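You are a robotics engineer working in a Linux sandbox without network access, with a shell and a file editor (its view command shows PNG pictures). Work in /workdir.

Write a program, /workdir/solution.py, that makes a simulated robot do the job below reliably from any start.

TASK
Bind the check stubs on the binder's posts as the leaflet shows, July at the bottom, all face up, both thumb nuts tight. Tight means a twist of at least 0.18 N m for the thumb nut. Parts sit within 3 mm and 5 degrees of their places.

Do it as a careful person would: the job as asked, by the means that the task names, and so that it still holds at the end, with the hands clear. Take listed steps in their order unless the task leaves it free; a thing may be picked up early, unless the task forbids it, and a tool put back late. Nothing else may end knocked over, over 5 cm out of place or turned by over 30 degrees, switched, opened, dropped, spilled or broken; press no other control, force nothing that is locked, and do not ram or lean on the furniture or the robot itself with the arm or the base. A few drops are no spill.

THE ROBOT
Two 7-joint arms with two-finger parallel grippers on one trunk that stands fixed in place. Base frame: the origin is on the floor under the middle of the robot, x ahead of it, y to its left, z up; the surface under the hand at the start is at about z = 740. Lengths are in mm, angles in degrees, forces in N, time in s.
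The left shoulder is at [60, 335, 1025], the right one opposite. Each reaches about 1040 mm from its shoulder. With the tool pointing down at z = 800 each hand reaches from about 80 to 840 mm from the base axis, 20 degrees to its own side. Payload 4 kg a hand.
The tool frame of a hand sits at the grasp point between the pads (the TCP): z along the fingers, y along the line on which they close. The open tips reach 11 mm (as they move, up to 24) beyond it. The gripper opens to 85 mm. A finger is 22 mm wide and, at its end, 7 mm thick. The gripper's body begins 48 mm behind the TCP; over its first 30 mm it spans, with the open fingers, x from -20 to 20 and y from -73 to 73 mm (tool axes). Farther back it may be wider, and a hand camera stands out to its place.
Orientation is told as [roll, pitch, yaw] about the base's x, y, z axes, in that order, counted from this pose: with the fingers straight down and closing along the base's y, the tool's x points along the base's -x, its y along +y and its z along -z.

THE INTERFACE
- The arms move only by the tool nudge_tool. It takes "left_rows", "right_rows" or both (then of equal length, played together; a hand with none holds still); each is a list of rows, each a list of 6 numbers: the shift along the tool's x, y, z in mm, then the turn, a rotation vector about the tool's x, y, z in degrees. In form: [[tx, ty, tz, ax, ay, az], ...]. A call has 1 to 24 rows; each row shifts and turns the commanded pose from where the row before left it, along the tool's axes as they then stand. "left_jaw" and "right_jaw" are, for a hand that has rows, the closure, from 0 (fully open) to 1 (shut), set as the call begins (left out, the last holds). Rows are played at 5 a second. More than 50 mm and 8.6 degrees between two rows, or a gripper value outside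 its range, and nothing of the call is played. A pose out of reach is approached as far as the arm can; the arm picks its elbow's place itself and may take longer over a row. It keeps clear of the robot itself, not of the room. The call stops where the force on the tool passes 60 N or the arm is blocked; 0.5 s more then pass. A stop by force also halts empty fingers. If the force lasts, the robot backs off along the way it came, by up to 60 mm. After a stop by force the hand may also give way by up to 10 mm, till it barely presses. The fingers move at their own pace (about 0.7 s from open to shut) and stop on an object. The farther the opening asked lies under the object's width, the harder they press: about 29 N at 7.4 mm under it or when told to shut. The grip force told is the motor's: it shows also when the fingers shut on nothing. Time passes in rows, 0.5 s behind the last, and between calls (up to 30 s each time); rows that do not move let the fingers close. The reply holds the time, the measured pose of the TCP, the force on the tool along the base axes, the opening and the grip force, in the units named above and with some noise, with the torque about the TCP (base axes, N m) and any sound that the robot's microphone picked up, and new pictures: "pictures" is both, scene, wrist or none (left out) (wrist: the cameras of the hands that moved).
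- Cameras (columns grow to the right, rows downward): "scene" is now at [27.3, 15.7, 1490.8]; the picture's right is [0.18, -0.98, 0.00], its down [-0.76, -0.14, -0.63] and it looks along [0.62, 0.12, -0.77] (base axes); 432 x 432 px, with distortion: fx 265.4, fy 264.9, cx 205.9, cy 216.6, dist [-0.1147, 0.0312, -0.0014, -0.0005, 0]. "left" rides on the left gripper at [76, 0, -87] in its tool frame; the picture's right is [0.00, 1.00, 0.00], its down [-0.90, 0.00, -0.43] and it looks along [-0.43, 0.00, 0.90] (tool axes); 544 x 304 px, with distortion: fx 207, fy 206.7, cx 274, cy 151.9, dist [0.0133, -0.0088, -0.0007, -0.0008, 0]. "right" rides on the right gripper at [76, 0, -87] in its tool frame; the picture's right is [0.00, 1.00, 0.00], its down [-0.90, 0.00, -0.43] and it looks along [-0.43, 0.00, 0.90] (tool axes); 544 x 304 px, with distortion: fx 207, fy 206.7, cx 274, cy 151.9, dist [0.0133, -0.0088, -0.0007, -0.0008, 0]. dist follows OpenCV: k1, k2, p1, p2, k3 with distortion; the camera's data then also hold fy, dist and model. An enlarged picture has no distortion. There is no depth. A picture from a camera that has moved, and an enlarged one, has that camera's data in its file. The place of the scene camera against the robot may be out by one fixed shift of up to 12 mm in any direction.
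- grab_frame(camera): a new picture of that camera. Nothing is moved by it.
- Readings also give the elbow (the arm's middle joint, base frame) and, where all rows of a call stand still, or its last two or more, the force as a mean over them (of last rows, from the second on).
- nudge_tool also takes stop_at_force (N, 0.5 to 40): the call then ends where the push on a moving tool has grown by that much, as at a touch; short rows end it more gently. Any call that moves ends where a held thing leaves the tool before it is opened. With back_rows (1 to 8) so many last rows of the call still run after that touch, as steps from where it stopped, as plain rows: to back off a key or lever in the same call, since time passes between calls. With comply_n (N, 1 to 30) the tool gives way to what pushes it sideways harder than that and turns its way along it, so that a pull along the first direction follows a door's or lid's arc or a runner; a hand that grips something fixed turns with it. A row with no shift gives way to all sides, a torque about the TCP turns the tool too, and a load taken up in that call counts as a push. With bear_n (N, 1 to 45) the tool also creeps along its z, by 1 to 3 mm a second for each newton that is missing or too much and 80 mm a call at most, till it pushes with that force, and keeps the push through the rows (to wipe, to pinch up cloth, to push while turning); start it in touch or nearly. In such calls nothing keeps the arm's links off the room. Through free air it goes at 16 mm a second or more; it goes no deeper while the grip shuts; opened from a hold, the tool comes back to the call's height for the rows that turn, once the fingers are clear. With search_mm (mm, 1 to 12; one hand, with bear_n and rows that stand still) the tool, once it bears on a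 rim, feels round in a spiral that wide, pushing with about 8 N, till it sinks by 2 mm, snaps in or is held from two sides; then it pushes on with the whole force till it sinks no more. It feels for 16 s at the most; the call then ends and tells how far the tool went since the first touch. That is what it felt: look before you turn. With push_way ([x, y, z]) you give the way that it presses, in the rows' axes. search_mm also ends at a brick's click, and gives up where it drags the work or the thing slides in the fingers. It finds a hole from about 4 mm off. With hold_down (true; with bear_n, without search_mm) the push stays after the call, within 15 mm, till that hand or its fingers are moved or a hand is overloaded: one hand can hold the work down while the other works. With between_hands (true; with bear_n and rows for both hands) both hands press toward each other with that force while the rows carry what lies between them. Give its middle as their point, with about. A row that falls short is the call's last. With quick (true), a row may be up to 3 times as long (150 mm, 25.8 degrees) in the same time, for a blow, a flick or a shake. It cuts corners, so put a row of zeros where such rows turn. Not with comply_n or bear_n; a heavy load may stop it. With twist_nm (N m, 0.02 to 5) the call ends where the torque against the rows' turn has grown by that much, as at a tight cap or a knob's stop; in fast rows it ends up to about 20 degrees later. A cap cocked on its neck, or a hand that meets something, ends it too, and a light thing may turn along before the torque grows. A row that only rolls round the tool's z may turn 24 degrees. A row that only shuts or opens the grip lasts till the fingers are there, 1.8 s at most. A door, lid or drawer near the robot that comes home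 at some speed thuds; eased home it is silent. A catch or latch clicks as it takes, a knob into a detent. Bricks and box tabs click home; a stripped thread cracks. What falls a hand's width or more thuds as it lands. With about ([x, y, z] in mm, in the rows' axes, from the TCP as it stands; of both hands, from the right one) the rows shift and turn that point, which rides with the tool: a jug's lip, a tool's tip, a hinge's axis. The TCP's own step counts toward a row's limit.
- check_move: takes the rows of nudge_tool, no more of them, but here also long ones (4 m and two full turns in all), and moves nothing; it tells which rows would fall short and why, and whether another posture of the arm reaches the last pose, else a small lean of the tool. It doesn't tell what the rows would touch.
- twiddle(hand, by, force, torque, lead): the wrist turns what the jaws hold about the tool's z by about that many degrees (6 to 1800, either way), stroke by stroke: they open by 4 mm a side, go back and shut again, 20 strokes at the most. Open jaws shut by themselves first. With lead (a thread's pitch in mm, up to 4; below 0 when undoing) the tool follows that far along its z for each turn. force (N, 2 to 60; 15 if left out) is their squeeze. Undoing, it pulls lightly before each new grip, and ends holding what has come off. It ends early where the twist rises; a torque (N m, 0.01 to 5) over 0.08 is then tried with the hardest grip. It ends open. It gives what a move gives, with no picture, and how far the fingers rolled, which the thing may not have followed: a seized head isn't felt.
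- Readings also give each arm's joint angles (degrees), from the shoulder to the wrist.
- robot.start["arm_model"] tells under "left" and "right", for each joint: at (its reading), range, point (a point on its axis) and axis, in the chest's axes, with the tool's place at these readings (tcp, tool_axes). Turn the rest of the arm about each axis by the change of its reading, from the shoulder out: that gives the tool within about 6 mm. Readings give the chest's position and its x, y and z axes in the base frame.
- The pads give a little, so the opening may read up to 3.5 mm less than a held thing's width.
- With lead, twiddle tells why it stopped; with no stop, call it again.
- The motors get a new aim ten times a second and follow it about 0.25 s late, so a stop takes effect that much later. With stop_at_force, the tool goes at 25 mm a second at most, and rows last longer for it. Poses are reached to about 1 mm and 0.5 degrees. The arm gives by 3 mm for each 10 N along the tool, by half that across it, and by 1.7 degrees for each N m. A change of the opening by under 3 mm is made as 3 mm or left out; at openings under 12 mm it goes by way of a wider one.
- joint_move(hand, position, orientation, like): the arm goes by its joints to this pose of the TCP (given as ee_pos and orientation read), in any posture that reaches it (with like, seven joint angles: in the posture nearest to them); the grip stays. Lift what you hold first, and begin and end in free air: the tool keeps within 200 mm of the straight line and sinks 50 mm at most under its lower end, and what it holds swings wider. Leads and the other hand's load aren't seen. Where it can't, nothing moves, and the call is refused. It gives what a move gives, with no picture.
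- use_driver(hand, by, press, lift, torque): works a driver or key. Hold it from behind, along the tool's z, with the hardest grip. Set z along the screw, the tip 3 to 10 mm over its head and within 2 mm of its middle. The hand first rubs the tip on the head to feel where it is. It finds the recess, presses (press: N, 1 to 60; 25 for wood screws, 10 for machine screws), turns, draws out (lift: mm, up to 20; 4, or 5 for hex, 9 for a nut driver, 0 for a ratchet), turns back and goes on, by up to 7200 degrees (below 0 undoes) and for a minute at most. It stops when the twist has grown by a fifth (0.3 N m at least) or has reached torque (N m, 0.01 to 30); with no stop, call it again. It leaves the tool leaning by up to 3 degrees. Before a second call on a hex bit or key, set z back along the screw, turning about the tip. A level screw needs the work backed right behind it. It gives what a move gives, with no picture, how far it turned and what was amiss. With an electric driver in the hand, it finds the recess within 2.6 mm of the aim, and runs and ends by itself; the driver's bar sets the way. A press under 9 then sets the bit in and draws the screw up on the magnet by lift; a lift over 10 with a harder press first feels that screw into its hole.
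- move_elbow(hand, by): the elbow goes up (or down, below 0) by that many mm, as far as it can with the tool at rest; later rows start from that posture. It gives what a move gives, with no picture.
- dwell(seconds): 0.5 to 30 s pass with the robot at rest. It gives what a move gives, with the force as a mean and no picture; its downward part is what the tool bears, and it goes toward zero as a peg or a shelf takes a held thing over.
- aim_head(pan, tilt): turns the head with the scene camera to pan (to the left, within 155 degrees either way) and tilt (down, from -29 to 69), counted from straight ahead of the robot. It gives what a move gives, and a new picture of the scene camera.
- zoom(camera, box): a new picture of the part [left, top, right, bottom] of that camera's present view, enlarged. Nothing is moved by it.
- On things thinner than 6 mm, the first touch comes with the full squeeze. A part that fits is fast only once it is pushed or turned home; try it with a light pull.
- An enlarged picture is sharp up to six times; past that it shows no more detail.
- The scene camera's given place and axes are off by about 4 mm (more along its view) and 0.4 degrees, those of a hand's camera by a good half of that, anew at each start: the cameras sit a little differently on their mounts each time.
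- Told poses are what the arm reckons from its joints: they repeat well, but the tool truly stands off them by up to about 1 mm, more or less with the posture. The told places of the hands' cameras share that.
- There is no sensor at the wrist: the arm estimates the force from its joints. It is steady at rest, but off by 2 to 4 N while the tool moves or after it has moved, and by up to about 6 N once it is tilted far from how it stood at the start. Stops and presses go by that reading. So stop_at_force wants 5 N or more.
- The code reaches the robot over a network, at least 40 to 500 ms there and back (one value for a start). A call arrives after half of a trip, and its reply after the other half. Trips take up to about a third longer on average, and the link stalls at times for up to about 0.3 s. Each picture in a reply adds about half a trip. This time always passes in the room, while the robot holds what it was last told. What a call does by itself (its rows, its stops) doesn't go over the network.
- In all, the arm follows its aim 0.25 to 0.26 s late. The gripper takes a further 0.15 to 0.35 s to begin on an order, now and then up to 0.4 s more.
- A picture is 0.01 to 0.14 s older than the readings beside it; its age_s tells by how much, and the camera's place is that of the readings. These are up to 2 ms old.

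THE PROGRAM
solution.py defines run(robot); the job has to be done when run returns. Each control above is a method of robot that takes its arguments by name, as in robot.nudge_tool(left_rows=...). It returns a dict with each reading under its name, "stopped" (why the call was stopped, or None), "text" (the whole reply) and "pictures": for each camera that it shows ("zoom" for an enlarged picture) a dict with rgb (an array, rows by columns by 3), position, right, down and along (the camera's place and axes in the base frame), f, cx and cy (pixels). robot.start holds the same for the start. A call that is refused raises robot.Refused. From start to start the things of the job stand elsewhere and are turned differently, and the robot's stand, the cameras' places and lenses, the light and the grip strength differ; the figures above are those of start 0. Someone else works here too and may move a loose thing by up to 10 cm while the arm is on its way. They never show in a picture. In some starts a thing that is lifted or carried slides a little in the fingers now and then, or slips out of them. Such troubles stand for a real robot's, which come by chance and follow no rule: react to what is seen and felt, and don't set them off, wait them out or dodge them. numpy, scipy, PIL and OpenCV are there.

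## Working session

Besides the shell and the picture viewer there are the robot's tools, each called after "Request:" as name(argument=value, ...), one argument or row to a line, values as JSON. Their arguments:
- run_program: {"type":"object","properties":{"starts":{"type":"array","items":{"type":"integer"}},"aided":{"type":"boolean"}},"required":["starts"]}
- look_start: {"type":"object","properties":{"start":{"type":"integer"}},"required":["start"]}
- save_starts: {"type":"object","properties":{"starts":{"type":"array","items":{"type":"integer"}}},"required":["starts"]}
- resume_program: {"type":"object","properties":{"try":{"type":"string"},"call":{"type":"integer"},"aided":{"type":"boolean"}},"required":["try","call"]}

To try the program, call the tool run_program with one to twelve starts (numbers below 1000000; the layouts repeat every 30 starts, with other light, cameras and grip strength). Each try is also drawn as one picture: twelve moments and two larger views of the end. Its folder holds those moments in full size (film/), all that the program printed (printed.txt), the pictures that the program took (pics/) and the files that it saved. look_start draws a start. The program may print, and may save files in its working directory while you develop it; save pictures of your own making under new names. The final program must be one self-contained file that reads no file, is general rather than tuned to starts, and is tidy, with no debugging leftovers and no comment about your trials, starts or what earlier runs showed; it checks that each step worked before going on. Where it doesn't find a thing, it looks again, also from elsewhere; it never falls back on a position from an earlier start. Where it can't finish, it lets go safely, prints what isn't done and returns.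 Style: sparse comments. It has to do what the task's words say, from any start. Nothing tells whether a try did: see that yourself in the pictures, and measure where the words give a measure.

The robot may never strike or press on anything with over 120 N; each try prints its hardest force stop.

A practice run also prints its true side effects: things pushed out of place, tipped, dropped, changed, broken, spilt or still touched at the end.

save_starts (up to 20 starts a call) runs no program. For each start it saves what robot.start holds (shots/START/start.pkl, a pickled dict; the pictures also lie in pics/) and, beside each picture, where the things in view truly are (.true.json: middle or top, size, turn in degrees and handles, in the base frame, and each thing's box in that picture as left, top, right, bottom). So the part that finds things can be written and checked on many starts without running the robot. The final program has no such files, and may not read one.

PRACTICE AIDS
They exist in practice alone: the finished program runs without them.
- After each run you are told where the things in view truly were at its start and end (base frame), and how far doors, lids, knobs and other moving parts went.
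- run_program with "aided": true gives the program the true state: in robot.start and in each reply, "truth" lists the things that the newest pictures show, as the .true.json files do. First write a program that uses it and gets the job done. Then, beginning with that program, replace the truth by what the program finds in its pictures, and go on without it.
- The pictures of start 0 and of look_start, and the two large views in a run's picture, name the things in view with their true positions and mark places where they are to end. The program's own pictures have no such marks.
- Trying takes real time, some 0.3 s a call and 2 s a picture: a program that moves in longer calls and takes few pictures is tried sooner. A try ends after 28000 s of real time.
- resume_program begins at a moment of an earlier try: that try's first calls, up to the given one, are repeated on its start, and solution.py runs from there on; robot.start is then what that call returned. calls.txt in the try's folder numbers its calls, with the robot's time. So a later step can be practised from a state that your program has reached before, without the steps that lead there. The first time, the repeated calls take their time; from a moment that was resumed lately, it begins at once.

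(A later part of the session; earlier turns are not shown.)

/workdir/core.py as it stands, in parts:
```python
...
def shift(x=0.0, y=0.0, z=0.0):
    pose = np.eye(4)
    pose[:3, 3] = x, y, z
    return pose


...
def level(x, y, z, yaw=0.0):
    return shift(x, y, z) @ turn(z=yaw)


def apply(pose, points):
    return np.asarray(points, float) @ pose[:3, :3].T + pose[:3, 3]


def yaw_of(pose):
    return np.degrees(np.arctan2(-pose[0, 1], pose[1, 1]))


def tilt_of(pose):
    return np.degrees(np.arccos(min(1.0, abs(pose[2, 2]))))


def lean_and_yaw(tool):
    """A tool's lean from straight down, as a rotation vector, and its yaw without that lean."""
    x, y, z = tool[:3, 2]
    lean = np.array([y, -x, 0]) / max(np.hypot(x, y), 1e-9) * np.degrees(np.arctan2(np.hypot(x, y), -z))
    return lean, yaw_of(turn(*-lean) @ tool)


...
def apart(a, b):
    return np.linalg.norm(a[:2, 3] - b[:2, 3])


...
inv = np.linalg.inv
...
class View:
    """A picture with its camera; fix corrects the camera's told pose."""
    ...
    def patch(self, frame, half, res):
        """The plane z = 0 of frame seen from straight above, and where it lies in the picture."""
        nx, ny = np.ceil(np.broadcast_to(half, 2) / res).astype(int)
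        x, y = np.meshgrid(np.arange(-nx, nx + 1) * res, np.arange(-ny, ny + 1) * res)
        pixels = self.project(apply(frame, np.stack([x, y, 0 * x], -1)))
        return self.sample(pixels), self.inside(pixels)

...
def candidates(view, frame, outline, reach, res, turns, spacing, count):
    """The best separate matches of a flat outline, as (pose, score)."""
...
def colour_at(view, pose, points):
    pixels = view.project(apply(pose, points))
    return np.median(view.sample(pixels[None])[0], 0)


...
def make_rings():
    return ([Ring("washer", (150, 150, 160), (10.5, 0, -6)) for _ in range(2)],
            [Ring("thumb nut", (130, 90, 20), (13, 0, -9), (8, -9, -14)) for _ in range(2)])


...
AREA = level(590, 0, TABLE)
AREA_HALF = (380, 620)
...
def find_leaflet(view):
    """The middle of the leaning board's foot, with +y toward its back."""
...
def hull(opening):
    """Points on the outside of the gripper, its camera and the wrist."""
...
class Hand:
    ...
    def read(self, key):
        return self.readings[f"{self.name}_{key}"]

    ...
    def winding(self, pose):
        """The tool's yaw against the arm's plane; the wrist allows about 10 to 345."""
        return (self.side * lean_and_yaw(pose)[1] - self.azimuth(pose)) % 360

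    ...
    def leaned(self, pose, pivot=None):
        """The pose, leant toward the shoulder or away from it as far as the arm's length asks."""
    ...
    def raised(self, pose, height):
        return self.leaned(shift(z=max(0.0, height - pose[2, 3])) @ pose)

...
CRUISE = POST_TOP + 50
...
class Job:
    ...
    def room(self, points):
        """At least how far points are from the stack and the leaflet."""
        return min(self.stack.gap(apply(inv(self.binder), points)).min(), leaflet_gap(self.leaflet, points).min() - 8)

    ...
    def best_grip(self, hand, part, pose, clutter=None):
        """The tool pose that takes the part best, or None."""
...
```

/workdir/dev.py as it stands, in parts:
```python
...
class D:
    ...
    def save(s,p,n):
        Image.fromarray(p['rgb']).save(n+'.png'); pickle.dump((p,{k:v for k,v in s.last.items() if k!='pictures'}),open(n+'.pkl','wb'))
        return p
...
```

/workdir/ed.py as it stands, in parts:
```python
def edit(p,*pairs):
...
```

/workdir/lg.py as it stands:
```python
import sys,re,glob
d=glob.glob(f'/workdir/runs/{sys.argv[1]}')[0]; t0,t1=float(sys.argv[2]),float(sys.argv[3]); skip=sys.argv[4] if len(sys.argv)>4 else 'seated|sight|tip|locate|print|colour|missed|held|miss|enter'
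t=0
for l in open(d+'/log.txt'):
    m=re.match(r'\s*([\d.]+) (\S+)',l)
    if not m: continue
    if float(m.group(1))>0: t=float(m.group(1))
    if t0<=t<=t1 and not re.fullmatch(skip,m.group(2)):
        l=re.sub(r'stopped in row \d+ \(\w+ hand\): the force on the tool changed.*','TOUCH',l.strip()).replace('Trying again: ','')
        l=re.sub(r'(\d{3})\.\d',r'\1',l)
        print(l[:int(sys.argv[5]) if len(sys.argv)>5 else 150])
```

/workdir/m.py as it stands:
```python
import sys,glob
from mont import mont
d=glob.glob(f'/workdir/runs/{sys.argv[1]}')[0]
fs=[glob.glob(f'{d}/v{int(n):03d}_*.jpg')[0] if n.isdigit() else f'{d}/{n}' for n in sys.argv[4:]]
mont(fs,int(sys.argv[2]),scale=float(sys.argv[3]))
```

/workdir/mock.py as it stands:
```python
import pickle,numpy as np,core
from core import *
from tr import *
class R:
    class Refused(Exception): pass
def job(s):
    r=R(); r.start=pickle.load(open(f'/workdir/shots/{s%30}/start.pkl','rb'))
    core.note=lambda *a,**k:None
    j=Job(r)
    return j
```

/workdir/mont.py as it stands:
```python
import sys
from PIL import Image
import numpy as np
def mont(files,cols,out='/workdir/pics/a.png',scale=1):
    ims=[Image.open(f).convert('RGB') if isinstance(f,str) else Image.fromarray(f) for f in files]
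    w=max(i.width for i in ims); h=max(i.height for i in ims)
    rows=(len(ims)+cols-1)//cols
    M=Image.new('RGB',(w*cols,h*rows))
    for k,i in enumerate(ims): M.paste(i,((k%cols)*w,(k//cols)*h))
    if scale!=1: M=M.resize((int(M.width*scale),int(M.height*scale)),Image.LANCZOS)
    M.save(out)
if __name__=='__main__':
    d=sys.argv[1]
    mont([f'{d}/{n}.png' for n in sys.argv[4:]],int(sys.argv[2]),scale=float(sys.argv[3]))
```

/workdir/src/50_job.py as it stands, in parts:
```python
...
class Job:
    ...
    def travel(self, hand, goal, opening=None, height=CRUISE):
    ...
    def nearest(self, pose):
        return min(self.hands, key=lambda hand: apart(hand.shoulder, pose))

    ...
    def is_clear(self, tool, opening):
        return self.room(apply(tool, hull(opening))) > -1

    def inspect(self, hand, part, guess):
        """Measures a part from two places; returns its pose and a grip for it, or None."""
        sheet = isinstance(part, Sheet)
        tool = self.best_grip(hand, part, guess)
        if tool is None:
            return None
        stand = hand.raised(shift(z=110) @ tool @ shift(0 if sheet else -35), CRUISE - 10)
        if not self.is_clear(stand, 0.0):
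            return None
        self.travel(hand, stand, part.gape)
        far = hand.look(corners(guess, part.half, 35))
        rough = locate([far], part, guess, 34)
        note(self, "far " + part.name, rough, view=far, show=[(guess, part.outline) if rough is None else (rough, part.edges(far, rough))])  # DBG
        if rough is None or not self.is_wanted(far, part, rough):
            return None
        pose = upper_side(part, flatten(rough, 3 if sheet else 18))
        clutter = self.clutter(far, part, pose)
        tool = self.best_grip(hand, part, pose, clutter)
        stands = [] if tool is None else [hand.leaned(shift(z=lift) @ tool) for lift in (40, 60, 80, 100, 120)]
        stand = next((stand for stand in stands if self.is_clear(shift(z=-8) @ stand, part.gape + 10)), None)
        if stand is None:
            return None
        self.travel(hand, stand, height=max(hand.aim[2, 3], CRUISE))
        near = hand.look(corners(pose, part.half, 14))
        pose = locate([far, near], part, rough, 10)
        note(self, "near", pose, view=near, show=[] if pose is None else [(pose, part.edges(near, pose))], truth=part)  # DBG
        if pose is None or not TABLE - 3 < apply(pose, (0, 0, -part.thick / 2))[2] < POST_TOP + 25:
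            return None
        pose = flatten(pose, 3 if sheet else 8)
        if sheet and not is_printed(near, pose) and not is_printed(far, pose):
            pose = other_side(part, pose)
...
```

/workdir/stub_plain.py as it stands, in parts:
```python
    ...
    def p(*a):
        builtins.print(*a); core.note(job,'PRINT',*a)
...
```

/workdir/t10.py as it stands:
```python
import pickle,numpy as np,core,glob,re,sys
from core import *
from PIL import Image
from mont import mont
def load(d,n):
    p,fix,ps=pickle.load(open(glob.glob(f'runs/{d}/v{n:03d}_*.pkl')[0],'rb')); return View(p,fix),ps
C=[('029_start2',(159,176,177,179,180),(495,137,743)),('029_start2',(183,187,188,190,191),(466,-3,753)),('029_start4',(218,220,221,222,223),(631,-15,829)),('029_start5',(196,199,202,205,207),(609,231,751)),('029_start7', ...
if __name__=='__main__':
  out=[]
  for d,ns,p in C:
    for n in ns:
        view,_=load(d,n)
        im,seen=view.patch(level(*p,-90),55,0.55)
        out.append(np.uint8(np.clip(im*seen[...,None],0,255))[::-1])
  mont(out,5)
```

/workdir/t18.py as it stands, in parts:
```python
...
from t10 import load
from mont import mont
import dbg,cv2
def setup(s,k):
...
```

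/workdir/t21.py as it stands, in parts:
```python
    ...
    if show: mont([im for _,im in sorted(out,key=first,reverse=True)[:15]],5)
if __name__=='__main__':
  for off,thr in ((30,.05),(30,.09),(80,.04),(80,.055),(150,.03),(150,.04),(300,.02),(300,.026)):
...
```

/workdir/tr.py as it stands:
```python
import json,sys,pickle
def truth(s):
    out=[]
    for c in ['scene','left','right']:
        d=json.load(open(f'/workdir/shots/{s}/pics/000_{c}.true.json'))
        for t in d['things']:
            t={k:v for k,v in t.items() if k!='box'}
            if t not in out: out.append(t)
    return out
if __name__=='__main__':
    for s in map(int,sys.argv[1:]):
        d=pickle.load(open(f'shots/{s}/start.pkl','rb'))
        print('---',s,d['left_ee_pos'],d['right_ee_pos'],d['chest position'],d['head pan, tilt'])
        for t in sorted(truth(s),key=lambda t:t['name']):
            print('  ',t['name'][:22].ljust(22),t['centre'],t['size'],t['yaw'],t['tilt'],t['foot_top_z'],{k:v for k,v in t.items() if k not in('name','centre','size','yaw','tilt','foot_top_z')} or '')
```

Request:
run_program(
  starts=[11,15,20,21,22,23,24,25],
  aided=true,
)

```text
start 11: the program ran to its end; ended at 1110 s after 636 calls; force stops 0; side effects: none; picture: runs/032_start11/film.png
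truly, at the start (base frame, mm): binder back middle [549.0, 59.0, 790.0], turned -96.0 degrees; july stub bundle middle [566.0, -326.0, 757.0], turned -93.0 degrees; august stub bundle middle [470.0, 387.0, 757.0], turned -89.0 degrees; september stub bundle middle [489.0, -164.0, 757.0], turned -97.0 degrees; third quarter divider middle [564.0, 228.0, 753.0], turned -86.0 degrees; october stub bundle middle [562.0, 388.0, 757.0], turned -88.0 degrees; november stub bundle middle [475.0, -318.0, 757.0], turned -96.0 degrees; december stub bundle middle [472.0, 233.0, 757.0], turned -92.0 degrees; fourth quarter divider middle [581.0, -179.0, 753.0], turned -93.0 degrees; binder cover middle [654.0, 389.0, 754.0], turned -89.0 degrees; post washer middle [691.0, 243.0, 747.0], turned 95.0 degrees; post washer middle [780.0, 324.0, 743.0], turned -145.0 degrees; thumb nut middle [714.0, -166.0, 751.0], turned -50.0 degrees; thumb nut middle [643.0, -244.0, 751.0], turned -124.0 degrees; right stub tray middle [574.0, -253.0, 746.0], turned -95.0 degrees; left stub tray middle [563.0, 308.0, 746.0], turned -89.0 degrees
truly, at the end (base frame, mm): binder back middle [552.0, 62.0, 790.0], turned -100.0 degrees; july stub bundle middle [552.0, 62.0, 753.0], turned -99.0 degrees; august stub bundle middle [552.0, 62.0, 764.0], turned -100.0 degrees; september stub bundle middle [551.0, 62.0, 775.0], turned -100.0 degrees; third quarter divider middle [551.0, 56.0, 781.0], turned -99.0 degrees; october stub bundle middle [552.0, 61.0, 788.0], turned -100.0 degrees; november stub bundle middle [552.0, 61.0, 799.0], turned -100.0 degrees; december stub bundle middle [551.0, 62.0, 810.0], turned -100.0 degrees; fourth quarter divider middle [551.0, 55.0, 816.0], turned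 -99.0 degrees; binder cover middle [551.0, 62.0, 819.0], turned -100.0 degrees; post washer middle [574.0, 98.0, 824.0], turned 76.0 degrees; post washer middle [561.0, 20.0, 824.0], turned 177.0 degrees; thumb nut middle [561.0, 19.0, 834.0], turned 171.0 degrees; thumb nut middle [574.0, 98.0, 834.0], turned 142.0 degrees; left stub tray middle [563.0, 308.0, 746.0], turned -89.0 degrees; right stub tray middle [574.0, -253.0, 746.0], turned -95.0 degrees
Trying again: the July stubs slipped out

start 15: the program ran to its end; ended at 1238 s after 723 calls; force stops 0; side effects: none; picture: runs/032_start15/film.png
truly, at the start (base frame, mm): binder back middle [447.0, -125.0, 790.0], turned -146.0 degrees; july stub bundle middle [463.0, -470.0, 757.0], turned -89.0 degrees; august stub bundle middle [378.0, 250.0, 757.0], turned -90.0 degrees; september stub bundle middle [375.0, -313.0, 757.0], turned -93.0 degrees; third quarter divider middle [470.0, 90.0, 753.0], turned -87.0 degrees; october stub bundle middle [470.0, 250.0, 757.0], turned -89.0 degrees; november stub bundle middle [371.0, -467.0, 757.0], turned -92.0 degrees; december stub bundle middle [378.0, 96.0, 757.0], turned -93.0 degrees; fourth quarter divider middle [467.0, -322.0, 753.0], turned -89.0 degrees; binder cover middle [562.0, 250.0, 754.0], turned -90.0 degrees; post washer middle [655.0, 240.0, 743.0], turned -14.0 degrees; post washer middle [569.0, 54.0, 747.0], turned 76.0 degrees; thumb nut middle [570.0, -318.0, 751.0], turned 99.0 degrees; thumb nut middle [579.0, -410.0, 751.0], turned 151.0 degrees; right stub tray middle [465.0, -396.0, 746.0], turned -91.0 degrees; left stub tray middle [470.0, 170.0, 746.0], turned -90.0 degrees
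truly, at the end (base frame, mm): binder back middle [448.0, -126.0, 790.0], turned -148.0 degrees; july stub bundle middle [448.0, -125.0, 753.0], turned -148.0 degrees; august stub bundle middle [448.0, -126.0, 764.0], turned -149.0 degrees; september stub bundle middle [449.0, -126.0, 775.0], turned -148.0 degrees; third quarter divider middle [444.0, -129.0, 781.0], turned -149.0 degrees; october stub bundle middle [449.0, -126.0, 788.0], turned -149.0 degrees; november stub bundle middle [448.0, -127.0, 799.0], turned -148.0 degrees; december stub bundle middle [448.0, -125.0, 810.0], turned -149.0 degrees; fourth quarter divider middle [443.0, -129.0, 816.0], turned -148.0 degrees; binder cover middle [448.0, -126.0, 819.0], turned -148.0 degrees; post washer middle [423.0, -160.0, 824.0], turned -62.0 degrees; post washer middle [491.0, -118.0, 824.0], turned 48.0 degrees; thumb nut middle [423.0, -160.0, 834.0], turned -10.0 degrees; thumb nut middle [491.0, -118.0, 834.0], turned 80.0 degrees; right stub tray middle [466.0, -398.0, 746.0], turned -92.0 degrees; left stub tray middle [470.0, 170.0, 746.0], turned -90.0 degrees
Trying again: stopped in row 11 (right hand): the held thing left the tool; the commanded pose is now the measured one

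start 20: the program ran to its end; ended at 1477 s after 858 calls; force stops 0; side effects: none; picture: runs/032_start20/film.png
truly, at the start (base frame, mm): binder back middle [524.0, 24.0, 790.0], turned -7.0 degrees; july stub bundle middle [524.0, -314.0, 757.0], turned -85.0 degrees; august stub bundle middle [445.0, 421.0, 757.0], turned -97.0 degrees; september stub bundle middle [425.0, -164.0, 757.0], turned -89.0 degrees; third quarter divider middle [517.0, 251.0, 753.0], turned -94.0 degrees; october stub bundle middle [537.0, 410.0, 757.0], turned -96.0 degrees; november stub bundle middle [432.0, -318.0, 757.0], turned -88.0 degrees; december stub bundle middle [426.0, 268.0, 757.0], turned -100.0 degrees; fourth quarter divider middle [518.0, -166.0, 753.0], turned -85.0 degrees; binder cover middle [628.0, 398.0, 754.0], turned -97.0 degrees; post washer middle [631.0, 310.0, 747.0], turned -111.0 degrees; post washer middle [650.0, 249.0, 747.0], turned 160.0 degrees; thumb nut middle [611.0, -124.0, 751.0], turned 142.0 degrees; thumb nut middle [612.0, -228.0, 751.0], turned 108.0 degrees; right stub tray middle [521.0, -240.0, 746.0], turned -87.0 degrees; left stub tray middle [527.0, 330.0, 746.0], turned -97.0 degrees
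truly, at the end (base frame, mm): binder back middle [523.0, 26.0, 790.0], turned -8.0 degrees; july stub bundle middle [522.0, 26.0, 753.0], turned -8.0 degrees; august stub bundle middle [524.0, 26.0, 764.0], turned -8.0 degrees; september stub bundle middle [523.0, 26.0, 775.0], turned -8.0 degrees; third quarter divider middle [529.0, 25.0, 781.0], turned -9.0 degrees; october stub bundle middle [522.0, 26.0, 788.0], turned -8.0 degrees; november stub bundle middle [523.0, 25.0, 799.0], turned -8.0 degrees; december stub bundle middle [523.0, 26.0, 810.0], turned -8.0 degrees; fourth quarter divider middle [529.0, 25.0, 816.0], turned -8.0 degrees; binder cover middle [522.0, 25.0, 819.0], turned -8.0 degrees; post washer middle [565.0, 36.0, 824.0], turned -133.0 degrees; post washer middle [485.0, 47.0, 824.0], turned 130.0 degrees; thumb nut middle [565.0, 36.0, 834.0], turned 6.0 degrees; thumb nut middle [486.0, 47.0, 834.0], turned 54.0 degrees; left stub tray middle [527.0, 330.0, 746.0], turned -97.0 degrees; right stub tray middle [521.0, -240.0, 746.0], turned -87.0 degrees
Trying again: stopped in row 11 (left hand): the held thing left the tool; the commanded pose is now the measured one
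Trying again: the cover slipped out
Trying again: there was no room to take the cover
Trying again: there was no room to take the cover

start 21: the program ran to its end; ended at 1259 s after 720 calls; force stops 0; side effects: none; picture: runs/032_start21/film.png
truly, at the start (base frame, mm): binder back middle [618.0, 6.0, 790.0], turned -92.0 degrees; july stub bundle middle [585.0, -354.0, 757.0], turned -80.0 degrees; august stub bundle middle [468.0, 343.0, 757.0], turned -89.0 degrees; september stub bundle middle [473.0, -214.0, 757.0], turned -84.0 degrees; third quarter divider middle [563.0, 184.0, 753.0], turned -86.0 degrees; october stub bundle middle [560.0, 344.0, 757.0], turned -88.0 degrees; november stub bundle middle [494.0, -366.0, 757.0], turned -83.0 degrees; december stub bundle middle [471.0, 189.0, 757.0], turned -92.0 degrees; fourth quarter divider middle [566.0, -207.0, 753.0], turned -80.0 degrees; binder cover middle [652.0, 346.0, 754.0], turned -89.0 degrees; post washer middle [652.0, 127.0, 747.0], turned -60.0 degrees; post washer middle [664.0, 250.0, 747.0], turned -58.0 degrees; thumb nut middle [697.0, -190.0, 751.0], turned 70.0 degrees; thumb nut middle [680.0, -240.0, 751.0], turned 85.0 degrees; right stub tray middle [575.0, -280.0, 746.0], turned -82.0 degrees; left stub tray middle [561.0, 264.0, 746.0], turned -89.0 degrees
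truly, at the end (base frame, mm): binder back middle [621.0, 6.0, 790.0], turned -95.0 degrees; july stub bundle middle [621.0, 6.0, 753.0], turned -95.0 degrees; august stub bundle middle [621.0, 6.0, 764.0], turned -94.0 degrees; september stub bundle middle [621.0, 6.0, 775.0], turned -94.0 degrees; third quarter divider middle [620.0, 0.0, 781.0], turned -94.0 degrees; october stub bundle middle [621.0, 5.0, 788.0], turned -95.0 degrees; november stub bundle middle [621.0, 6.0, 799.0], turned -94.0 degrees; december stub bundle middle [621.0, 6.0, 810.0], turned -94.0 degrees; fourth quarter divider middle [620.0, 0.0, 816.0], turned -95.0 degrees; binder cover middle [621.0, 6.0, 819.0], turned -94.0 degrees; post washer middle [640.0, 45.0, 824.0], turned -76.0 degrees; post washer middle [634.0, -35.0, 824.0], turned -84.0 degrees; thumb nut middle [634.0, -35.0, 834.0], turned -52.0 degrees; thumb nut middle [640.0, 45.0, 834.0], turned 25.0 degrees; right stub tray middle [575.0, -280.0, 746.0], turned -82.0 degrees; left stub tray middle [561.0, 264.0, 746.0], turned -89.0 degrees

start 22: the program ran to its end; ended at 1184 s after 617 calls; force stops 0; side effects: none; picture: runs/032_start22/film.png
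truly, at the start (base frame, mm): binder back middle [485.0, -91.0, 790.0], turned -86.0 degrees; july stub bundle middle [456.0, -431.0, 757.0], turned -93.0 degrees; august stub bundle middle [364.0, 261.0, 757.0], turned -95.0 degrees; september stub bundle middle [377.0, -270.0, 757.0], turned -97.0 degrees; third quarter divider middle [440.0, 93.0, 753.0], turned -92.0 degrees; october stub bundle middle [455.0, 253.0, 757.0], turned -94.0 degrees; november stub bundle middle [365.0, -424.0, 757.0], turned -96.0 degrees; december stub bundle middle [349.0, 108.0, 757.0], turned -98.0 degrees; fourth quarter divider middle [469.0, -284.0, 753.0], turned -93.0 degrees; binder cover middle [547.0, 244.0, 754.0], turned -95.0 degrees; post washer middle [637.0, 138.0, 743.0], turned -92.0 degrees; post washer middle [683.0, 191.0, 743.0], turned 45.0 degrees; thumb nut middle [595.0, -364.0, 751.0], turned -155.0 degrees; thumb nut middle [523.0, -487.0, 751.0], turned 116.0 degrees; left stub tray middle [448.0, 173.0, 746.0], turned -95.0 degrees; right stub tray middle [462.0, -357.0, 746.0], turned -95.0 degrees
truly, at the end (base frame, mm): binder back middle [484.0, -88.0, 790.0], turned -91.0 degrees; july stub bundle middle [484.0, -87.0, 753.0], turned -92.0 degrees; august stub bundle middle [483.0, -88.0, 764.0], turned -92.0 degrees; september stub bundle middle [483.0, -88.0, 775.0], turned -91.0 degrees; third quarter divider middle [483.0, -94.0, 781.0], turned -92.0 degrees; october stub bundle middle [483.0, -88.0, 788.0], turned -91.0 degrees; november stub bundle middle [484.0, -88.0, 799.0], turned -92.0 degrees; december stub bundle middle [484.0, -87.0, 810.0], turned -92.0 degrees; fourth quarter divider middle [484.0, -94.0, 816.0], turned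 -91.0 degrees; binder cover middle [484.0, -88.0, 819.0], turned -92.0 degrees; post washer middle [501.0, -48.0, 824.0], turned -127.0 degrees; post washer middle [498.0, -128.0, 824.0], turned 1.0 degrees; thumb nut middle [499.0, -128.0, 834.0], turned 67.0 degrees; thumb nut middle [501.0, -48.0, 834.0], turned 60.0 degrees; right stub tray middle [462.0, -357.0, 746.0], turned -95.0 degrees; left stub tray middle [448.0, 173.0, 746.0], turned -95.0 degrees

start 23: the program ran to its end; ended at 809 s after 494 calls; force stops 0; side effects: none; picture: runs/032_start23/film.png
truly, at the start (base frame, mm): binder back middle [528.0, -51.0, 790.0], turned -3.0 degrees; july stub bundle middle [520.0, -394.0, 757.0], turned -88.0 degrees; august stub bundle middle [415.0, 285.0, 757.0], turned -90.0 degrees; september stub bundle middle [428.0, -240.0, 757.0], turned -92.0 degrees; third quarter divider middle [507.0, 126.0, 753.0], turned -87.0 degrees; october stub bundle middle [507.0, 286.0, 757.0], turned -89.0 degrees; november stub bundle middle [428.0, -394.0, 757.0], turned -91.0 degrees; december stub bundle middle [415.0, 131.0, 757.0], turned -93.0 degrees; fourth quarter divider middle [520.0, -246.0, 753.0], turned -88.0 degrees; binder cover middle [599.0, 286.0, 754.0], turned -90.0 degrees; post washer middle [741.0, 255.0, 743.0], turned -26.0 degrees; post washer middle [635.0, 117.0, 747.0], turned -18.0 degrees; thumb nut middle [731.0, -295.0, 747.0], turned 161.0 degrees; thumb nut middle [603.0, -314.0, 751.0], turned -166.0 degrees; right stub tray middle [520.0, -320.0, 746.0], turned -90.0 degrees; left stub tray middle [507.0, 206.0, 746.0], turned -90.0 degrees
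truly, at the end (base frame, mm): binder back middle [528.0, -51.0, 790.0], turned -3.0 degrees; july stub bundle middle [529.0, -51.0, 753.0], turned -3.0 degrees; august stub bundle middle [529.0, -52.0, 764.0], turned -3.0 degrees; september stub bundle middle [529.0, -52.0, 775.0], turned -3.0 degrees; third quarter divider middle [535.0, -52.0, 782.0], turned -3.0 degrees; october stub bundle middle [529.0, -52.0, 788.0], turned -3.0 degrees; november stub bundle middle [529.0, -51.0, 799.0], turned -3.0 degrees; december stub bundle middle [529.0, -51.0, 810.0], turned -3.0 degrees; fourth quarter divider middle [534.0, -52.0, 817.0], turned -3.0 degrees; binder cover middle [529.0, -52.0, 820.0], turned -4.0 degrees; post washer middle [741.0, 255.0, 743.0], turned -26.0 degrees; post washer middle [490.0, -33.0, 825.0], turned -46.0 degrees; thumb nut middle [731.0, -295.0, 747.0], turned 161.0 degrees; thumb nut middle [603.0, -314.0, 751.0], turned -166.0 degrees; right stub tray middle [520.0, -320.0, 746.0], turned -90.0 degrees; left stub tray middle [507.0, 206.0, 746.0], turned -90.0 degrees
Trying again: the washer is not to be seen
Trying again: the washer is not to be seen
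Stopped: the washer is not to be seen
Not done: putting on the washer
Not done: putting on the thumb nut
Not done: putting on the thumb nut
Not done: tightening a thumb nut
Not done: tightening a thumb nut

start 24: the program ran to its end; ended at 1357 s after 737 calls; force stops 0; side effects: none; picture: runs/032_start24/film.png
truly, at the start (base frame, mm): binder back middle [420.0, -33.0, 790.0], turned -94.0 degrees; july stub bundle middle [420.0, -394.0, 757.0], turned -88.0 degrees; august stub bundle middle [328.0, 300.0, 757.0], turned -90.0 degrees; september stub bundle middle [328.0, -240.0, 757.0], turned -92.0 degrees; third quarter divider middle [420.0, 140.0, 753.0], turned -87.0 degrees; october stub bundle middle [420.0, 300.0, 757.0], turned -89.0 degrees; november stub bundle middle [328.0, -394.0, 757.0], turned -91.0 degrees; december stub bundle middle [328.0, 146.0, 757.0], turned -93.0 degrees; fourth quarter divider middle [420.0, -246.0, 753.0], turned -88.0 degrees; binder cover middle [512.0, 300.0, 754.0], turned -90.0 degrees; post washer middle [555.0, 198.0, 747.0], turned 94.0 degrees; post washer middle [623.0, 208.0, 743.0], turned 103.0 degrees; thumb nut middle [596.0, -269.0, 747.0], turned 71.0 degrees; thumb nut middle [496.0, -375.0, 751.0], turned 148.0 degrees; right stub tray middle [420.0, -320.0, 746.0], turned -90.0 degrees; left stub tray middle [420.0, 220.0, 746.0], turned -90.0 degrees
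truly, at the end (base frame, mm): binder back middle [423.0, -32.0, 790.0], turned -95.0 degrees; july stub bundle middle [423.0, -32.0, 753.0], turned -96.0 degrees; august stub bundle middle [424.0, -31.0, 764.0], turned -95.0 degrees; september stub bundle middle [424.0, -31.0, 775.0], turned -95.0 degrees; third quarter divider middle [422.0, -38.0, 781.0], turned -95.0 degrees; october stub bundle middle [423.0, -32.0, 788.0], turned -95.0 degrees; november stub bundle middle [423.0, -32.0, 799.0], turned -95.0 degrees; december stub bundle middle [423.0, -32.0, 810.0], turned -95.0 degrees; binder cover middle [423.0, -31.0, 819.0], turned -96.0 degrees; post washer middle [443.0, 7.0, 824.0], turned 69.0 degrees; thumb nut middle [443.0, 7.0, 834.0], turned 29.0 degrees; thumb nut middle [435.0, -73.0, 834.0], turned 8.0 degrees; right stub tray middle [420.0, -320.0, 746.0], turned -90.0 degrees; left stub tray middle [420.0, 220.0, 746.0], turned -90.0 degrees
Trying again: stopped in row 10 (left hand): the held thing left the tool; the commanded pose is now the measured one
Trying again: the November stubs slipped out

start 25: the program ran to its end; ended at 1183 s after 659 calls; force stops 0; side effects: none; picture: runs/032_start25/film.png
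truly, at the start (base frame, mm): binder back middle [581.0, -27.0, 790.0], turned -135.0 degrees; july stub bundle middle [570.0, -358.0, 757.0], turned -86.0 degrees; august stub bundle middle [479.0, 318.0, 757.0], turned -92.0 degrees; september stub bundle middle [472.0, -208.0, 757.0], turned -90.0 degrees; third quarter divider middle [566.0, 155.0, 753.0], turned -89.0 degrees; october stub bundle middle [571.0, 315.0, 757.0], turned -91.0 degrees; november stub bundle middle [478.0, -361.0, 757.0], turned -89.0 degrees; december stub bundle middle [474.0, 164.0, 757.0], turned -95.0 degrees; fourth quarter divider middle [565.0, -210.0, 753.0], turned -86.0 degrees; binder cover middle [663.0, 312.0, 754.0], turned -92.0 degrees; post washer middle [654.0, 235.0, 747.0], turned 69.0 degrees; post washer middle [729.0, 175.0, 743.0], turned -96.0 degrees; thumb nut middle [690.0, -181.0, 751.0], turned -55.0 degrees; thumb nut middle [649.0, -340.0, 751.0], turned 158.0 degrees; right stub tray middle [567.0, -284.0, 746.0], turned -88.0 degrees; left stub tray middle [568.0, 235.0, 746.0], turned -92.0 degrees
truly, at the end (base frame, mm): binder back middle [582.0, -29.0, 790.0], turned -137.0 degrees; july stub bundle middle [582.0, -29.0, 753.0], turned -137.0 degrees; august stub bundle middle [582.0, -28.0, 764.0], turned -137.0 degrees; september stub bundle middle [582.0, -28.0, 775.0], turned -138.0 degrees; third quarter divider middle [577.0, -32.0, 781.0], turned -138.0 degrees; october stub bundle middle [582.0, -28.0, 788.0], turned -138.0 degrees; november stub bundle middle [581.0, -29.0, 799.0], turned -138.0 degrees; december stub bundle middle [582.0, -29.0, 810.0], turned -137.0 degrees; fourth quarter divider middle [577.0, -33.0, 816.0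], turned -137.0 degrees; binder cover middle [582.0, -28.0, 819.0], turned -138.0 degrees; post washer middle [622.0, -13.0, 824.0], turned 40.0 degrees; post washer middle [563.0, -68.0, 824.0], turned -115.0 degrees; thumb nut middle [563.0, -67.0, 834.0], turned 152.0 degrees; thumb nut middle [622.0, -13.0, 834.0], turned 74.0 degrees; right stub tray middle [567.0, -284.0, 746.0], turned -88.0 degrees; left stub tray middle [568.0, 235.0, 746.0], turned -92.0 degrees
```

```bash
cd /workdir; python lg.py 032_start23 480 900 'print|colour|missed|tip|held|miss|enter|seated|looks' 200 | head -70; python - <<'EOF'
from PIL import Image
im=Image.open('/workdir/runs/032_start24/film.png'); print(im.size)
w,h=im.size; im.crop((0,int(h*0.55),w,h)).save('/workdir/pics/b.png')
EOF
```

```text
487 rings [[[523 -63.4 827] 0] [[506 -1.57 758] 0] [[542 -64.3 827] 0] [[541 -10.2 758] 0]]
487 rings [[[602 -316 756] 0.84] [[602 -313 758] 0] [[308 -466 758] 0] [[308 237 758] 0]]
487 survey [0 0 0 0 0 0 0 0 0 0 0 1 1] v105
0.0 locate 1.68 [490 -33.1 831 175 1.55] 1.00
492 far washer [490 -33.1 831 175 1.55] v106
0.0 locate 0.60 [467 -23.6 750 72.6 2.45] 1.00
0.0 locate 0.60 [467 -23.6 750 72.6 2.45] 1.00
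495 far washer - v107
0.0 locate 0.30 [574 -8.10 754 175 1.01] 1.00
0.0 locate 1.53 [523 -38.4 751 -4.71 52.8] 0.60
499 far washer [523 -38.4 751 -4.71 52.8] v108
0.0 locate 0.94 [512 -43.0 756 -4.71 52.8] 0.60
0.0 locate 0.94 [512 -43.0 756 -4.71 52.8] 0.60
504 near - v109
511 rings [[[741 255 748] 0.89] [[699 144 758] 0] [[735 253 758] 0] [[447 144 758] 0]]
511 rings [[[316 315 758] 0]]
511 survey [0 0 0 0 0 0 0 0 0 1 1 0 0] v110
0.0 locate 0.61 [666 152 758 100 1.85] 1.00
0.0 locate 0.61 [666 152 758 100 1.85] 1.00
517 far washer - v111
0.0 locate 0.62 [418 158 748 44.6 10.2] 0.98
0.0 locate 0.62 [418 158 748 44.6 10.2] 0.98
521 far washer - v112
0.0 locate 0.47 [597 394 768 76.0 1.27] 1.00
0.0 locate 0.47 [597 394 768 76.0 1.27] 1.00
525 far washer - v113
536 rings [[[740 256 748] 0.90] [[540 -57.1 827] 0] [[500 158 758] 0] [[504 -40.7 758] 0]]
536 rings [[[603 -317 756] 0.76] [[735 258 756] 0.68] [[601 -303 758] 0] [[307 -14.3 758] 0]]
536 survey [0 0 0 0 0 0 0 0 0 1 1 2 2] v114
0.0 locate 0.70 [556 -65.7 842 177 0.91] 1.00
0.0 locate 0.70 [556 -65.7 842 177 0.91] 1.00
549 far washer - v115
0.0 locate 0.71 [505 172 749 3.29 8.84] 0.99
0.0 locate 0.71 [505 172 749 3.29 8.84] 0.99
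557 far washer - v116
0.0 locate 0.86 [477 -53.9 747 176 6.41] 0.99
0.0 locate 0.86 [477 -53.9 747 176 6.41] 0.99
565 far washer - v117
572 rings [[[672 -204 758] 0] [[764 -225 758] 0]]
572 rings [[[730 -294 756] 0.88] [[603 -314 756] 0.87] [[601 -311 758] 0] [[727 -292 758] 0]]
572 survey [0 0 0 0 0 0 0 0 0 0 0 2 2] v118
0.0 locate 0.70 [657 -174 758 90.3 11.5] 0.98
0.0 locate 0.70 [657 -174 758 90.3 11.5] 0.98
577 far washer - v119
0.0 locate 0.79 [798 -218 741 89.9 4.12] 1.00
0.0 locate 0.79 [798 -218 741 89.9 4.12] 1.00
586 far washer - v120
602 rings [[[733 -296 748] 0.69] [[603 -315 748] 0.48] [[674 -217 758] 0] [[729 -155 758] 0]]
602 rings [[[729 -297 756] 0.89] [[602 -315 756] 0.89] [[300 -383 758] 0] [[726 -298 758] 0]]
602 survey [0 0 0 0 0 0 0 0 0 1 1 2 2] v121
0.0 locate 0.67 [735 -297 745 0.30 7.09] 0.99
0.0 locate 0.67 [735 -297 745 0.30 7.09] 0.99
608 far washer - v122
0.0 locate 0.61 [605 -318 744 -0.06 3.07] 1.00
0.0 locate 0.61 [605 -318 744 -0.06 3.07] 1.00
611 far washer - v123
0.0 locate 0.50 [655 -245 753 90.1 3.58] 1.00
0.0 locate 0.50 [655 -245 753 90.1 3.58] 1.00
614 far washer - v124
0.0 locate 0.63 [776 -155 752 134 6.91] 0.99
0.0 locate 0.63 [776 -155 752 134 6.91] 0.99
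618 far washer - v125
623 PRINT the washer is not to be seen
623 TROUBLE   TRUE [490 -33.0 825 -46.0 0] [741 255 743 -26.0 0]
632 sight [528 -52.0 821 -3.82 0.00] 0.67 0.88 v127
638 rings [[[736 256 748] 0.71] [[366 317 758] 0] [[620 -371 758] 0] [[581 -407 758] 0]]
638 rings [[[731 -294 756] 0.85] [[605 -314 756] 0.84] [[599 -311 758] 0] [[725 -290 758] 0]]
638 survey [0 0 0 0 0 0 0 0 0 1 1 2 2] v129
0.0 locate 0.66 [372 349 760 84.0 7.78] 0.99
0.0 locate 0.66 [372 349 760 84.0 7.78] 0.99
(1280, 1000)
```

View /workdir/pics/b.png

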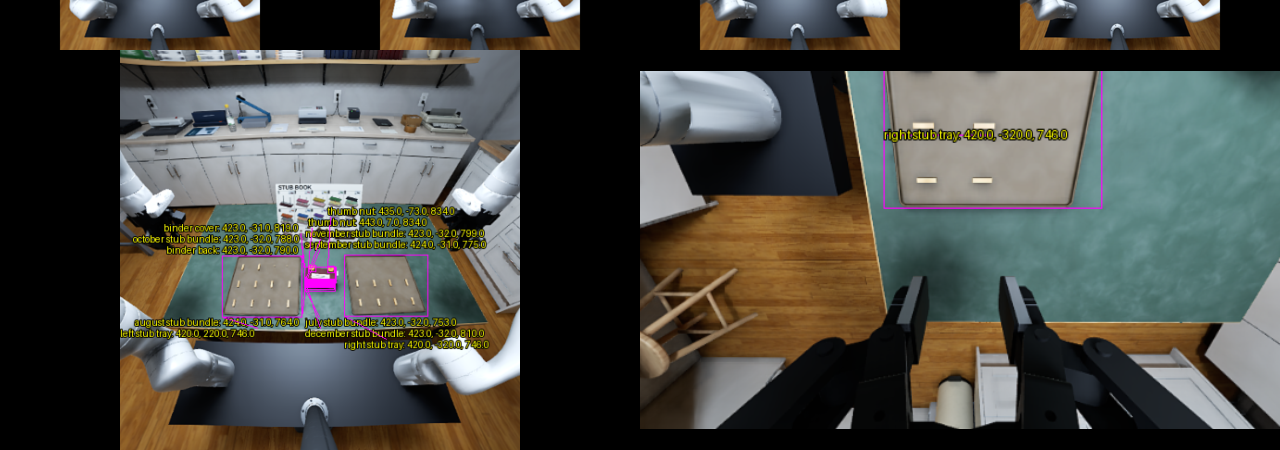

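```bash
cd /workdir && grep " scene " runs/032_start23/log.txt; cat > t22.py <<'EOF'
from mock import *
from t10 import load
import dbg
exec(open('t18.py').read().split('out=[]')[0])
j=setup(23,9)
view,_=load('032_start23',129); j.leaflet=find_leaflet(view); print(np.round(j.leaflet[:3,3]),yaw_of(j.leaflet))
w=j.washers[0]; guess=level(741,255,748); hand=j.hands[0]; hand.aim=hand.rest
print('in leaflet',apply(inv(j.leaflet),guess[:3,3]))
tool=j.best_grip(hand,w,guess); print(np.round(tool[:3,3]),lean_and_yaw(tool),hand.winding(tool),j.room(apply(tool,hull(w.gape))))
stand=hand.raised(shift(z=110)@tool@shift(-35),CRUISE-10); print(np.round(stand[:3,3]),lean_and_yaw(stand),j.room(apply(stand,hull(0))))
EOF
python t22.py; python m.py 032_start23 2 0.75 110 129
```

```text
  59.3 scene [-1.17 3.92] 
[744. -36. 740.] -78.0
in leaflet [-285.26468689   57.56785923    8.        ]
[741. 255. 765.] (array([ 0., -0.,  0.]), np.float64(-66.70007353282153)) 300.0 5.3827887352206005
[755. 223. 880.] (array([ 0., -0.,  0.]), np.float64(-66.70007353282153)) -4.423360364990344
```

View /workdir/pics/a.png

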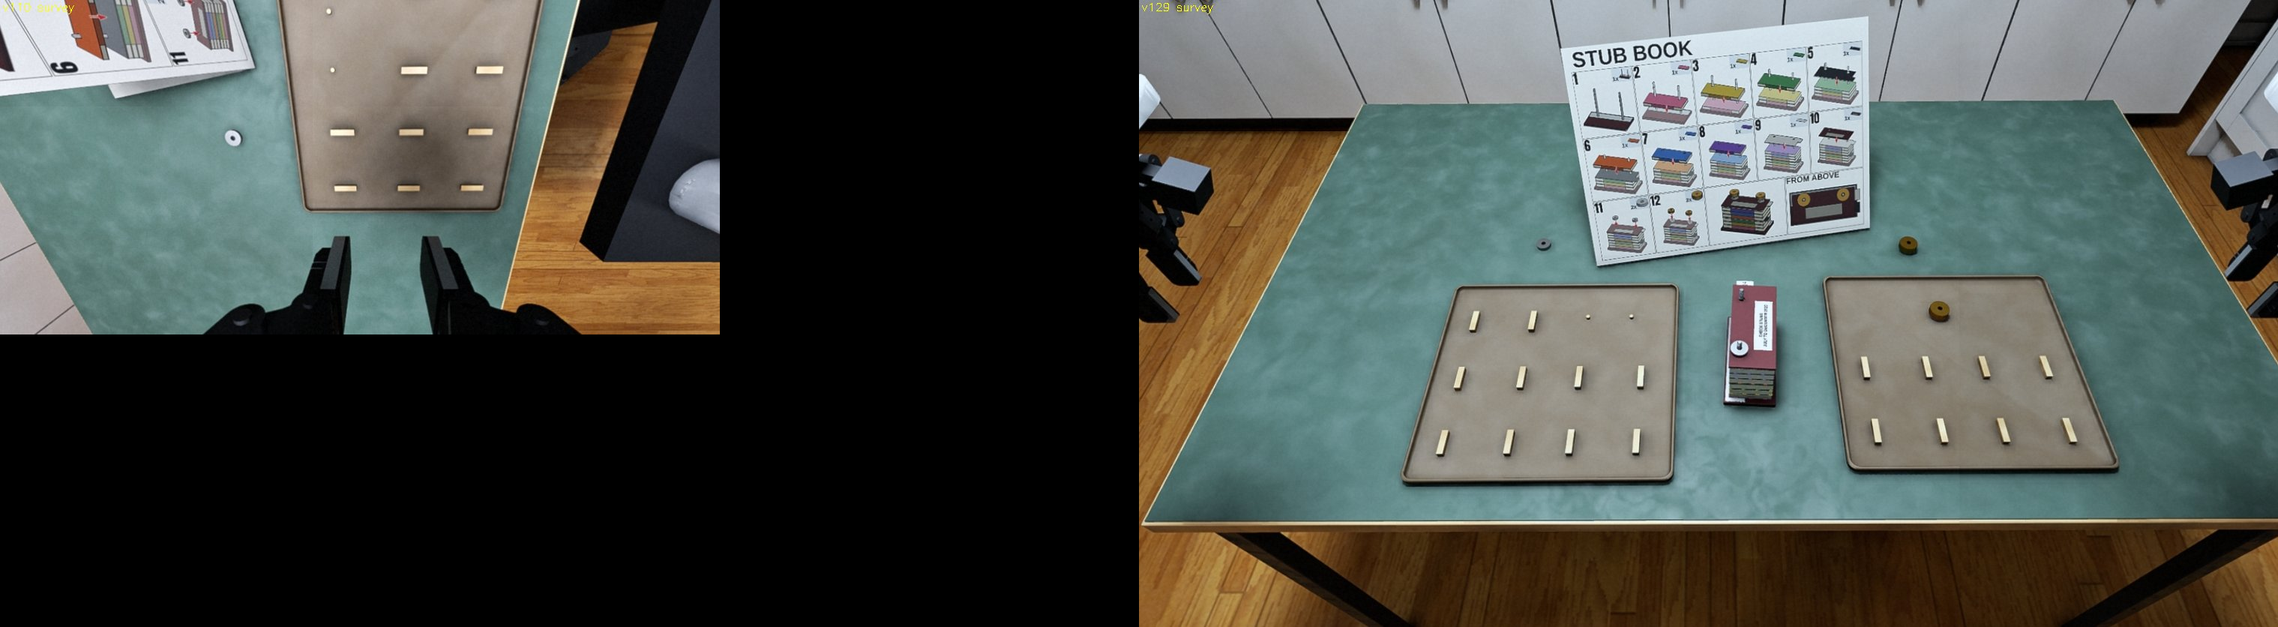

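```bash
cd /workdir && python - <<'EOF'
from ed import edit
edit('50_job.py',
('''    def inspect(self, hand, part, guess):
''','''    def viewpoint(self, hand, part, tool, lifts, backs):
        """The first pose over a grip that is clear of the stack and the leaflet, or None."""
        if tool is None:
            return None
        stands = (hand.leaned(shift(z=lift) @ tool @ shift(-back)) for lift in lifts for back in backs)
        return next((stand for stand in stands if self.is_clear(shift(z=-8) @ stand, part.gape + 10)), None)

    def inspect(self, hand, part, guess):
'''),
(('''        tool = self.best_grip(hand, part, guess)
        if tool is None:''','''        self.travel(hand, stand, part.gape)
        far ='''),'''        stand = self.viewpoint(hand, part, self.best_grip(hand, part, guess), (110, 140, 170),
                               (0, 25, -25) if sheet else (35, 15, -10, -35))
        if stand is None:
            return None
'''),
(('''        tool = self.best_grip(hand, part, pose, clutter)
        stands =''','''        if stand is None:
            return None
        self.travel(hand, stand, height=max'''),'''        stand = self.viewpoint(hand, part, self.best_grip(hand, part, pose, clutter), (40, 60, 80, 100, 120), (0,))
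'''))
EOF
python build.py; cat > t23.py <<'EOF'
from mock import *
import dbg,glob,sys
exec(open('t18.py').read().split('out=[]')[0].replace("from t10 import load","").replace("from mont import mont",""))
def leaflet(s):
    r=pickle.load(open(f'shots/{s}/start.pkl','rb'))
    for d in sorted(glob.glob('runs/03*_start*')+glob.glob('runs/02[89]_start*'),reverse=True):
        if int(d.split('start')[1])%30==s:
            f=glob.glob(d+'/v001_binder.pkl')
            if f: p,fix,_=pickle.load(open(f[0],'rb')); return find_leaflet(View(p,fix))
if __name__=='__main__':
  for s in range(30):
    j=setup(s,9); L=leaflet(s)
    if L is None: print(s,'no leaflet'); continue
    j.leaflet=L; row=[]
    for t in truth(s):
        if t['name'] in('post washer','thumb nut'):
            w=j.washers[0] if 'washer' in t['name'] else j.nuts[0]
            g=level(*t['centre'][:2],t['centre'][2]+w.thick/2); hand=j.nearest(g); hand.aim=hand.rest
            tool=j.best_grip(hand,w,g)
            far=j.viewpoint(hand,w,tool,(110,140,170),(35,15,-10,-35)); near=j.viewpoint(hand,w,tool,(40,60,80,100,120),(0,))
            r=j.room(apply(tool,hull(w.gape)))
            if far is None or near is None or r<8: row.append(f"{t['name'][-3:]} {np.round(apply(inv(L),g[:3,3])[:2])} room {r:.0f} lean {tilt_of(tool):.0f} far {far is not None} near {near is not None}")
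    print(s,np.round(L[:2,3]),yaw_of(L).round(),row)
EOF
python t23.py
```

```text
0 [674.  76.] -86.0 []
1 [653.  48.] -86.0 ['her [-253.   17.] room 4 lean 0 far True near True']
2 [695. 118.] -94.0 []
3 [814.  -8.] -90.0 []
4 [779.  -1.] -94.0 ['her [-117. -128.] room 5 lean 0 far True near True']
5 [688. -50.] -88.0 []
6 [653. -64.] -94.0 []
7 [723. 118.] -94.0 ['her [-104.  -66.] room 6 lean 0 far True near True', 'her [-239.    2.] room 5 lean 6 far True near True']
8 [709. -64.] -88.0 ['her [-273.   42.] room 4 lean 0 far True near True', 'her [-292.    0.] room 6 lean 0 far True near True']
9 [716.  20.] -98.0 ['her [-274.    9.] room 5 lean 0 far True near True']
10 [765. -43.] -78.0 ['her [-284.  -41.] room 6 lean 0 far True near True']
11 [814.  41.] -86.0 []
12 [716. 146.] -92.0 []
13 [688. -85.] -88.0 ['her [-202.  -50.] room 8 lean 0 far True near True']
14 [800.  27.] -82.0 []
15 [ 709. -113.] -88.0 []
16 [758. -64.] -86.0 ['her [-267.  -36.] room 7 lean 0 far True near True', 'her [-171.  -59.] room 4 lean 0 far True near True']
17 [751.  27.] -88.0 ['her [-240.  -52.] room 5 lean 0 far True near True']
18 [863.  13.] -84.0 ['her [-247.   -8.] room 8 lean 10 far True near True']
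19 [646. -22.] -78.0 []
20 [730.  -8.] -86.0 []
21 [800.  13.] -90.0 ['her [-114. -148.] room 7 lean 0 far True near True']
22 [702. -78.] -92.0 ['her [-268.  -28.] room 6 lean 0 far True near True']
23 [744. -43.] -78.0 ['her [-292.   59.] room 5 lean 0 far True near True', 'nut [244. -65.] room 4 lean 0 far True near True']
24 [667. -43.] -90.0 ['her [-251.  -44.] room 7 lean 0 far True near True', 'nut [226. -71.] room 6 lean 0 far True near True']
25 [772.  41.] -92.0 []
26 no leaflet
27 no leaflet
28 no leaflet
29 [ 758. -155.] -82.0 []
```

```bash
cd /workdir && grep "rings" runs/032_start23/log.txt | head -2 | cut -c1-220; cat > t24.py <<'EOF'
from mock import *
from t10 import load
from mont import mont
W,N=make_rings(); out=[]
for n in (int(x) for x in sys.argv[1:]):
    view,_=load('032_start23',n)
    c=candidates(view,shift(z=8)@AREA,W[0].outline,AREA_HALF,1.0,(0,),8,80)
    print(n,[(i,np.round(p[:2,3]).tolist(),round(float(s),2),np.round(colour_at(view,p,W[0].face)).tolist()) for i,(p,s) in enumerate(c) if apart(p,level(741,255,0))<15 or i<2])
    out.append(np.uint8(np.clip(view.patch(level(741,255,746,-90),50,0.3)[0],0,255))[::-1])
mont(out,3)
EOF
grep " survey " runs/032_start23/log.txt | cut -c1-80 | head -4; python t24.py 105 129;  python lg.py 032_start20 560 900 'locate|print|colour|missed|tip|held|miss|enter|seated|looks' 170 | grep -A40 "PRINT" | head -60
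```

```text
 412.4 rings [[[635.0 120.0 748.0] 0.88] [[736.0 256.0 748.0] 0.70] [[370.8 315.3 758.0] 0] [[382.2 345.1 758.0] 0]] 
 412.4 rings [[[731.0 -294.0 756.0] 0.85] [[605.0 -314.0 756.0] 0.85] [[599.7 -311.6 758.0] 0] [[725.8 -291.6 758.0] 0]] 
  59.3 survey [1 1 1 1 1 1 1 1 1] v020
 412.4 survey [0 0 0 0 0 0 0 0 0 2 2 2 2] v093
 455.9 survey [0 0 0 0 0 0 0 0 0 1 1 2 2] v101
 487.4 survey [0 0 0 0 0 0 0 0 0 0 0 1 1] v105
105 [(0, [602.0, -323.0], 0.63, [120.0, 85.0, 20.0]), (1, [456.0, -30.0], 0.52, [213.0, 219.0, 227.0])]
129 [(0, [738.0, -297.0], 0.77, [88.0, 65.0, 15.0]), (1, [544.0, -35.0], 0.74, [207.0, 225.0, 240.0]), (2, [736.0, 256.0], 0.71, [109.0, 118.0, 124.0])]
588 PRINT there was no room to take the cover
588 TROUBLE   TRUE [425 -37.0 742 -6.00 180]
608 far cover [424 -38.0 743 174 0.52] v117
611 near [424 -37.8 743 174 0.17] v118
616 down 4.63 [1.90 -0.50 0.60] TOUCH
619 shut 56.1 18.3 [3.50 -0.40 -1.60]
640 handed 56.1 [4.00 -6.30 1.30] 56.1 [-0.20 3.20 3.90] v119
659 set down [418 268 756 -99.9 0.00] [413 239 769 -99.9 0.22] [0.10 -2.40 2.80]
666 far cover [418 268 754 -100 0.44] v120
669 near [418 268 755 -100 0.47] v121
674 down -0.97 [-0.50 -1.60 1.60] -
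677 shut 56.1 17.4 [-1.80 -1.30 1.00]
692 low 4.53 [0.60 -0.90 1.70] 56.1 -
700 rings [[[650 254 748] 0.84] [[630 315 748] 0.78] [[621 310 758] 0] [[641 250 758] 0]]
700 rings [[[617 -229 756] 0.87] [[614 -123 756] 0.84] [[609 -122 758] 0] [[611 -226 758] 0]]
700 survey [0 0 0 0 2 0 0 1 0 2 2 2 2] v128
710 far washer [650 249 751 -0.10 7.04] v129
712 near [649 249 750 0.02 0.35] v130
717 down -0.40 [-1.00 -1.20 2.70] TOUCH
720 shut 20.8 23.9 [0.40 -0.80 1.80]
733 low 3.11 [1.60 -1.60 3.30] 20.8 -
740 far washer [630 310 751 0.08 7.40] v136
742 near [630 310 751 0.08 1.11] v137
747 down -1.30 [1.60 -0.80 6.60] -
751 shut 19.5 24.4 [0.70 -0.10 5.60]
764 low 1.30 [0.40 -1.80 2.70] 19.5 -
776 far thumb nut [613 -227 761 -0.03 2.05] v143
779 near [612 -227 757 -0.03 0.59] v144
785 down -1.23 [0.30 -0.20 1.50] TOUCH
788 shut 24.1 24.0 [2.00 0.90 -0.50]
801 low -0.67 [-0.50 -2.50 4.60] 24.1 -
808 far thumb nut [611 -123 761 0.00 1.41] v150
811 near [610 -123 757 0.01 0.75] v151
817 down -1.37 [1.60 -0.40 2.70] TOUCH
820 shut 24.1 24.5 [1.50 0.90 1.30]
833 low -0.12 [1.20 0.00 1.10] 24.1 TOUCH
844 sight [523 25.1 821 -7.79 0.00] 0.63 0.89 v157
849 nut [-0.98 -0.68 2.85 0.00 0.00 -0.00] 846 0.95 v158
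867 stroke 270 846 0.05 1.40 [9.10 26.1 24.6] -
884 stroke 270 846 0.06 2.10 [10.3 26.1 23.6] -
```

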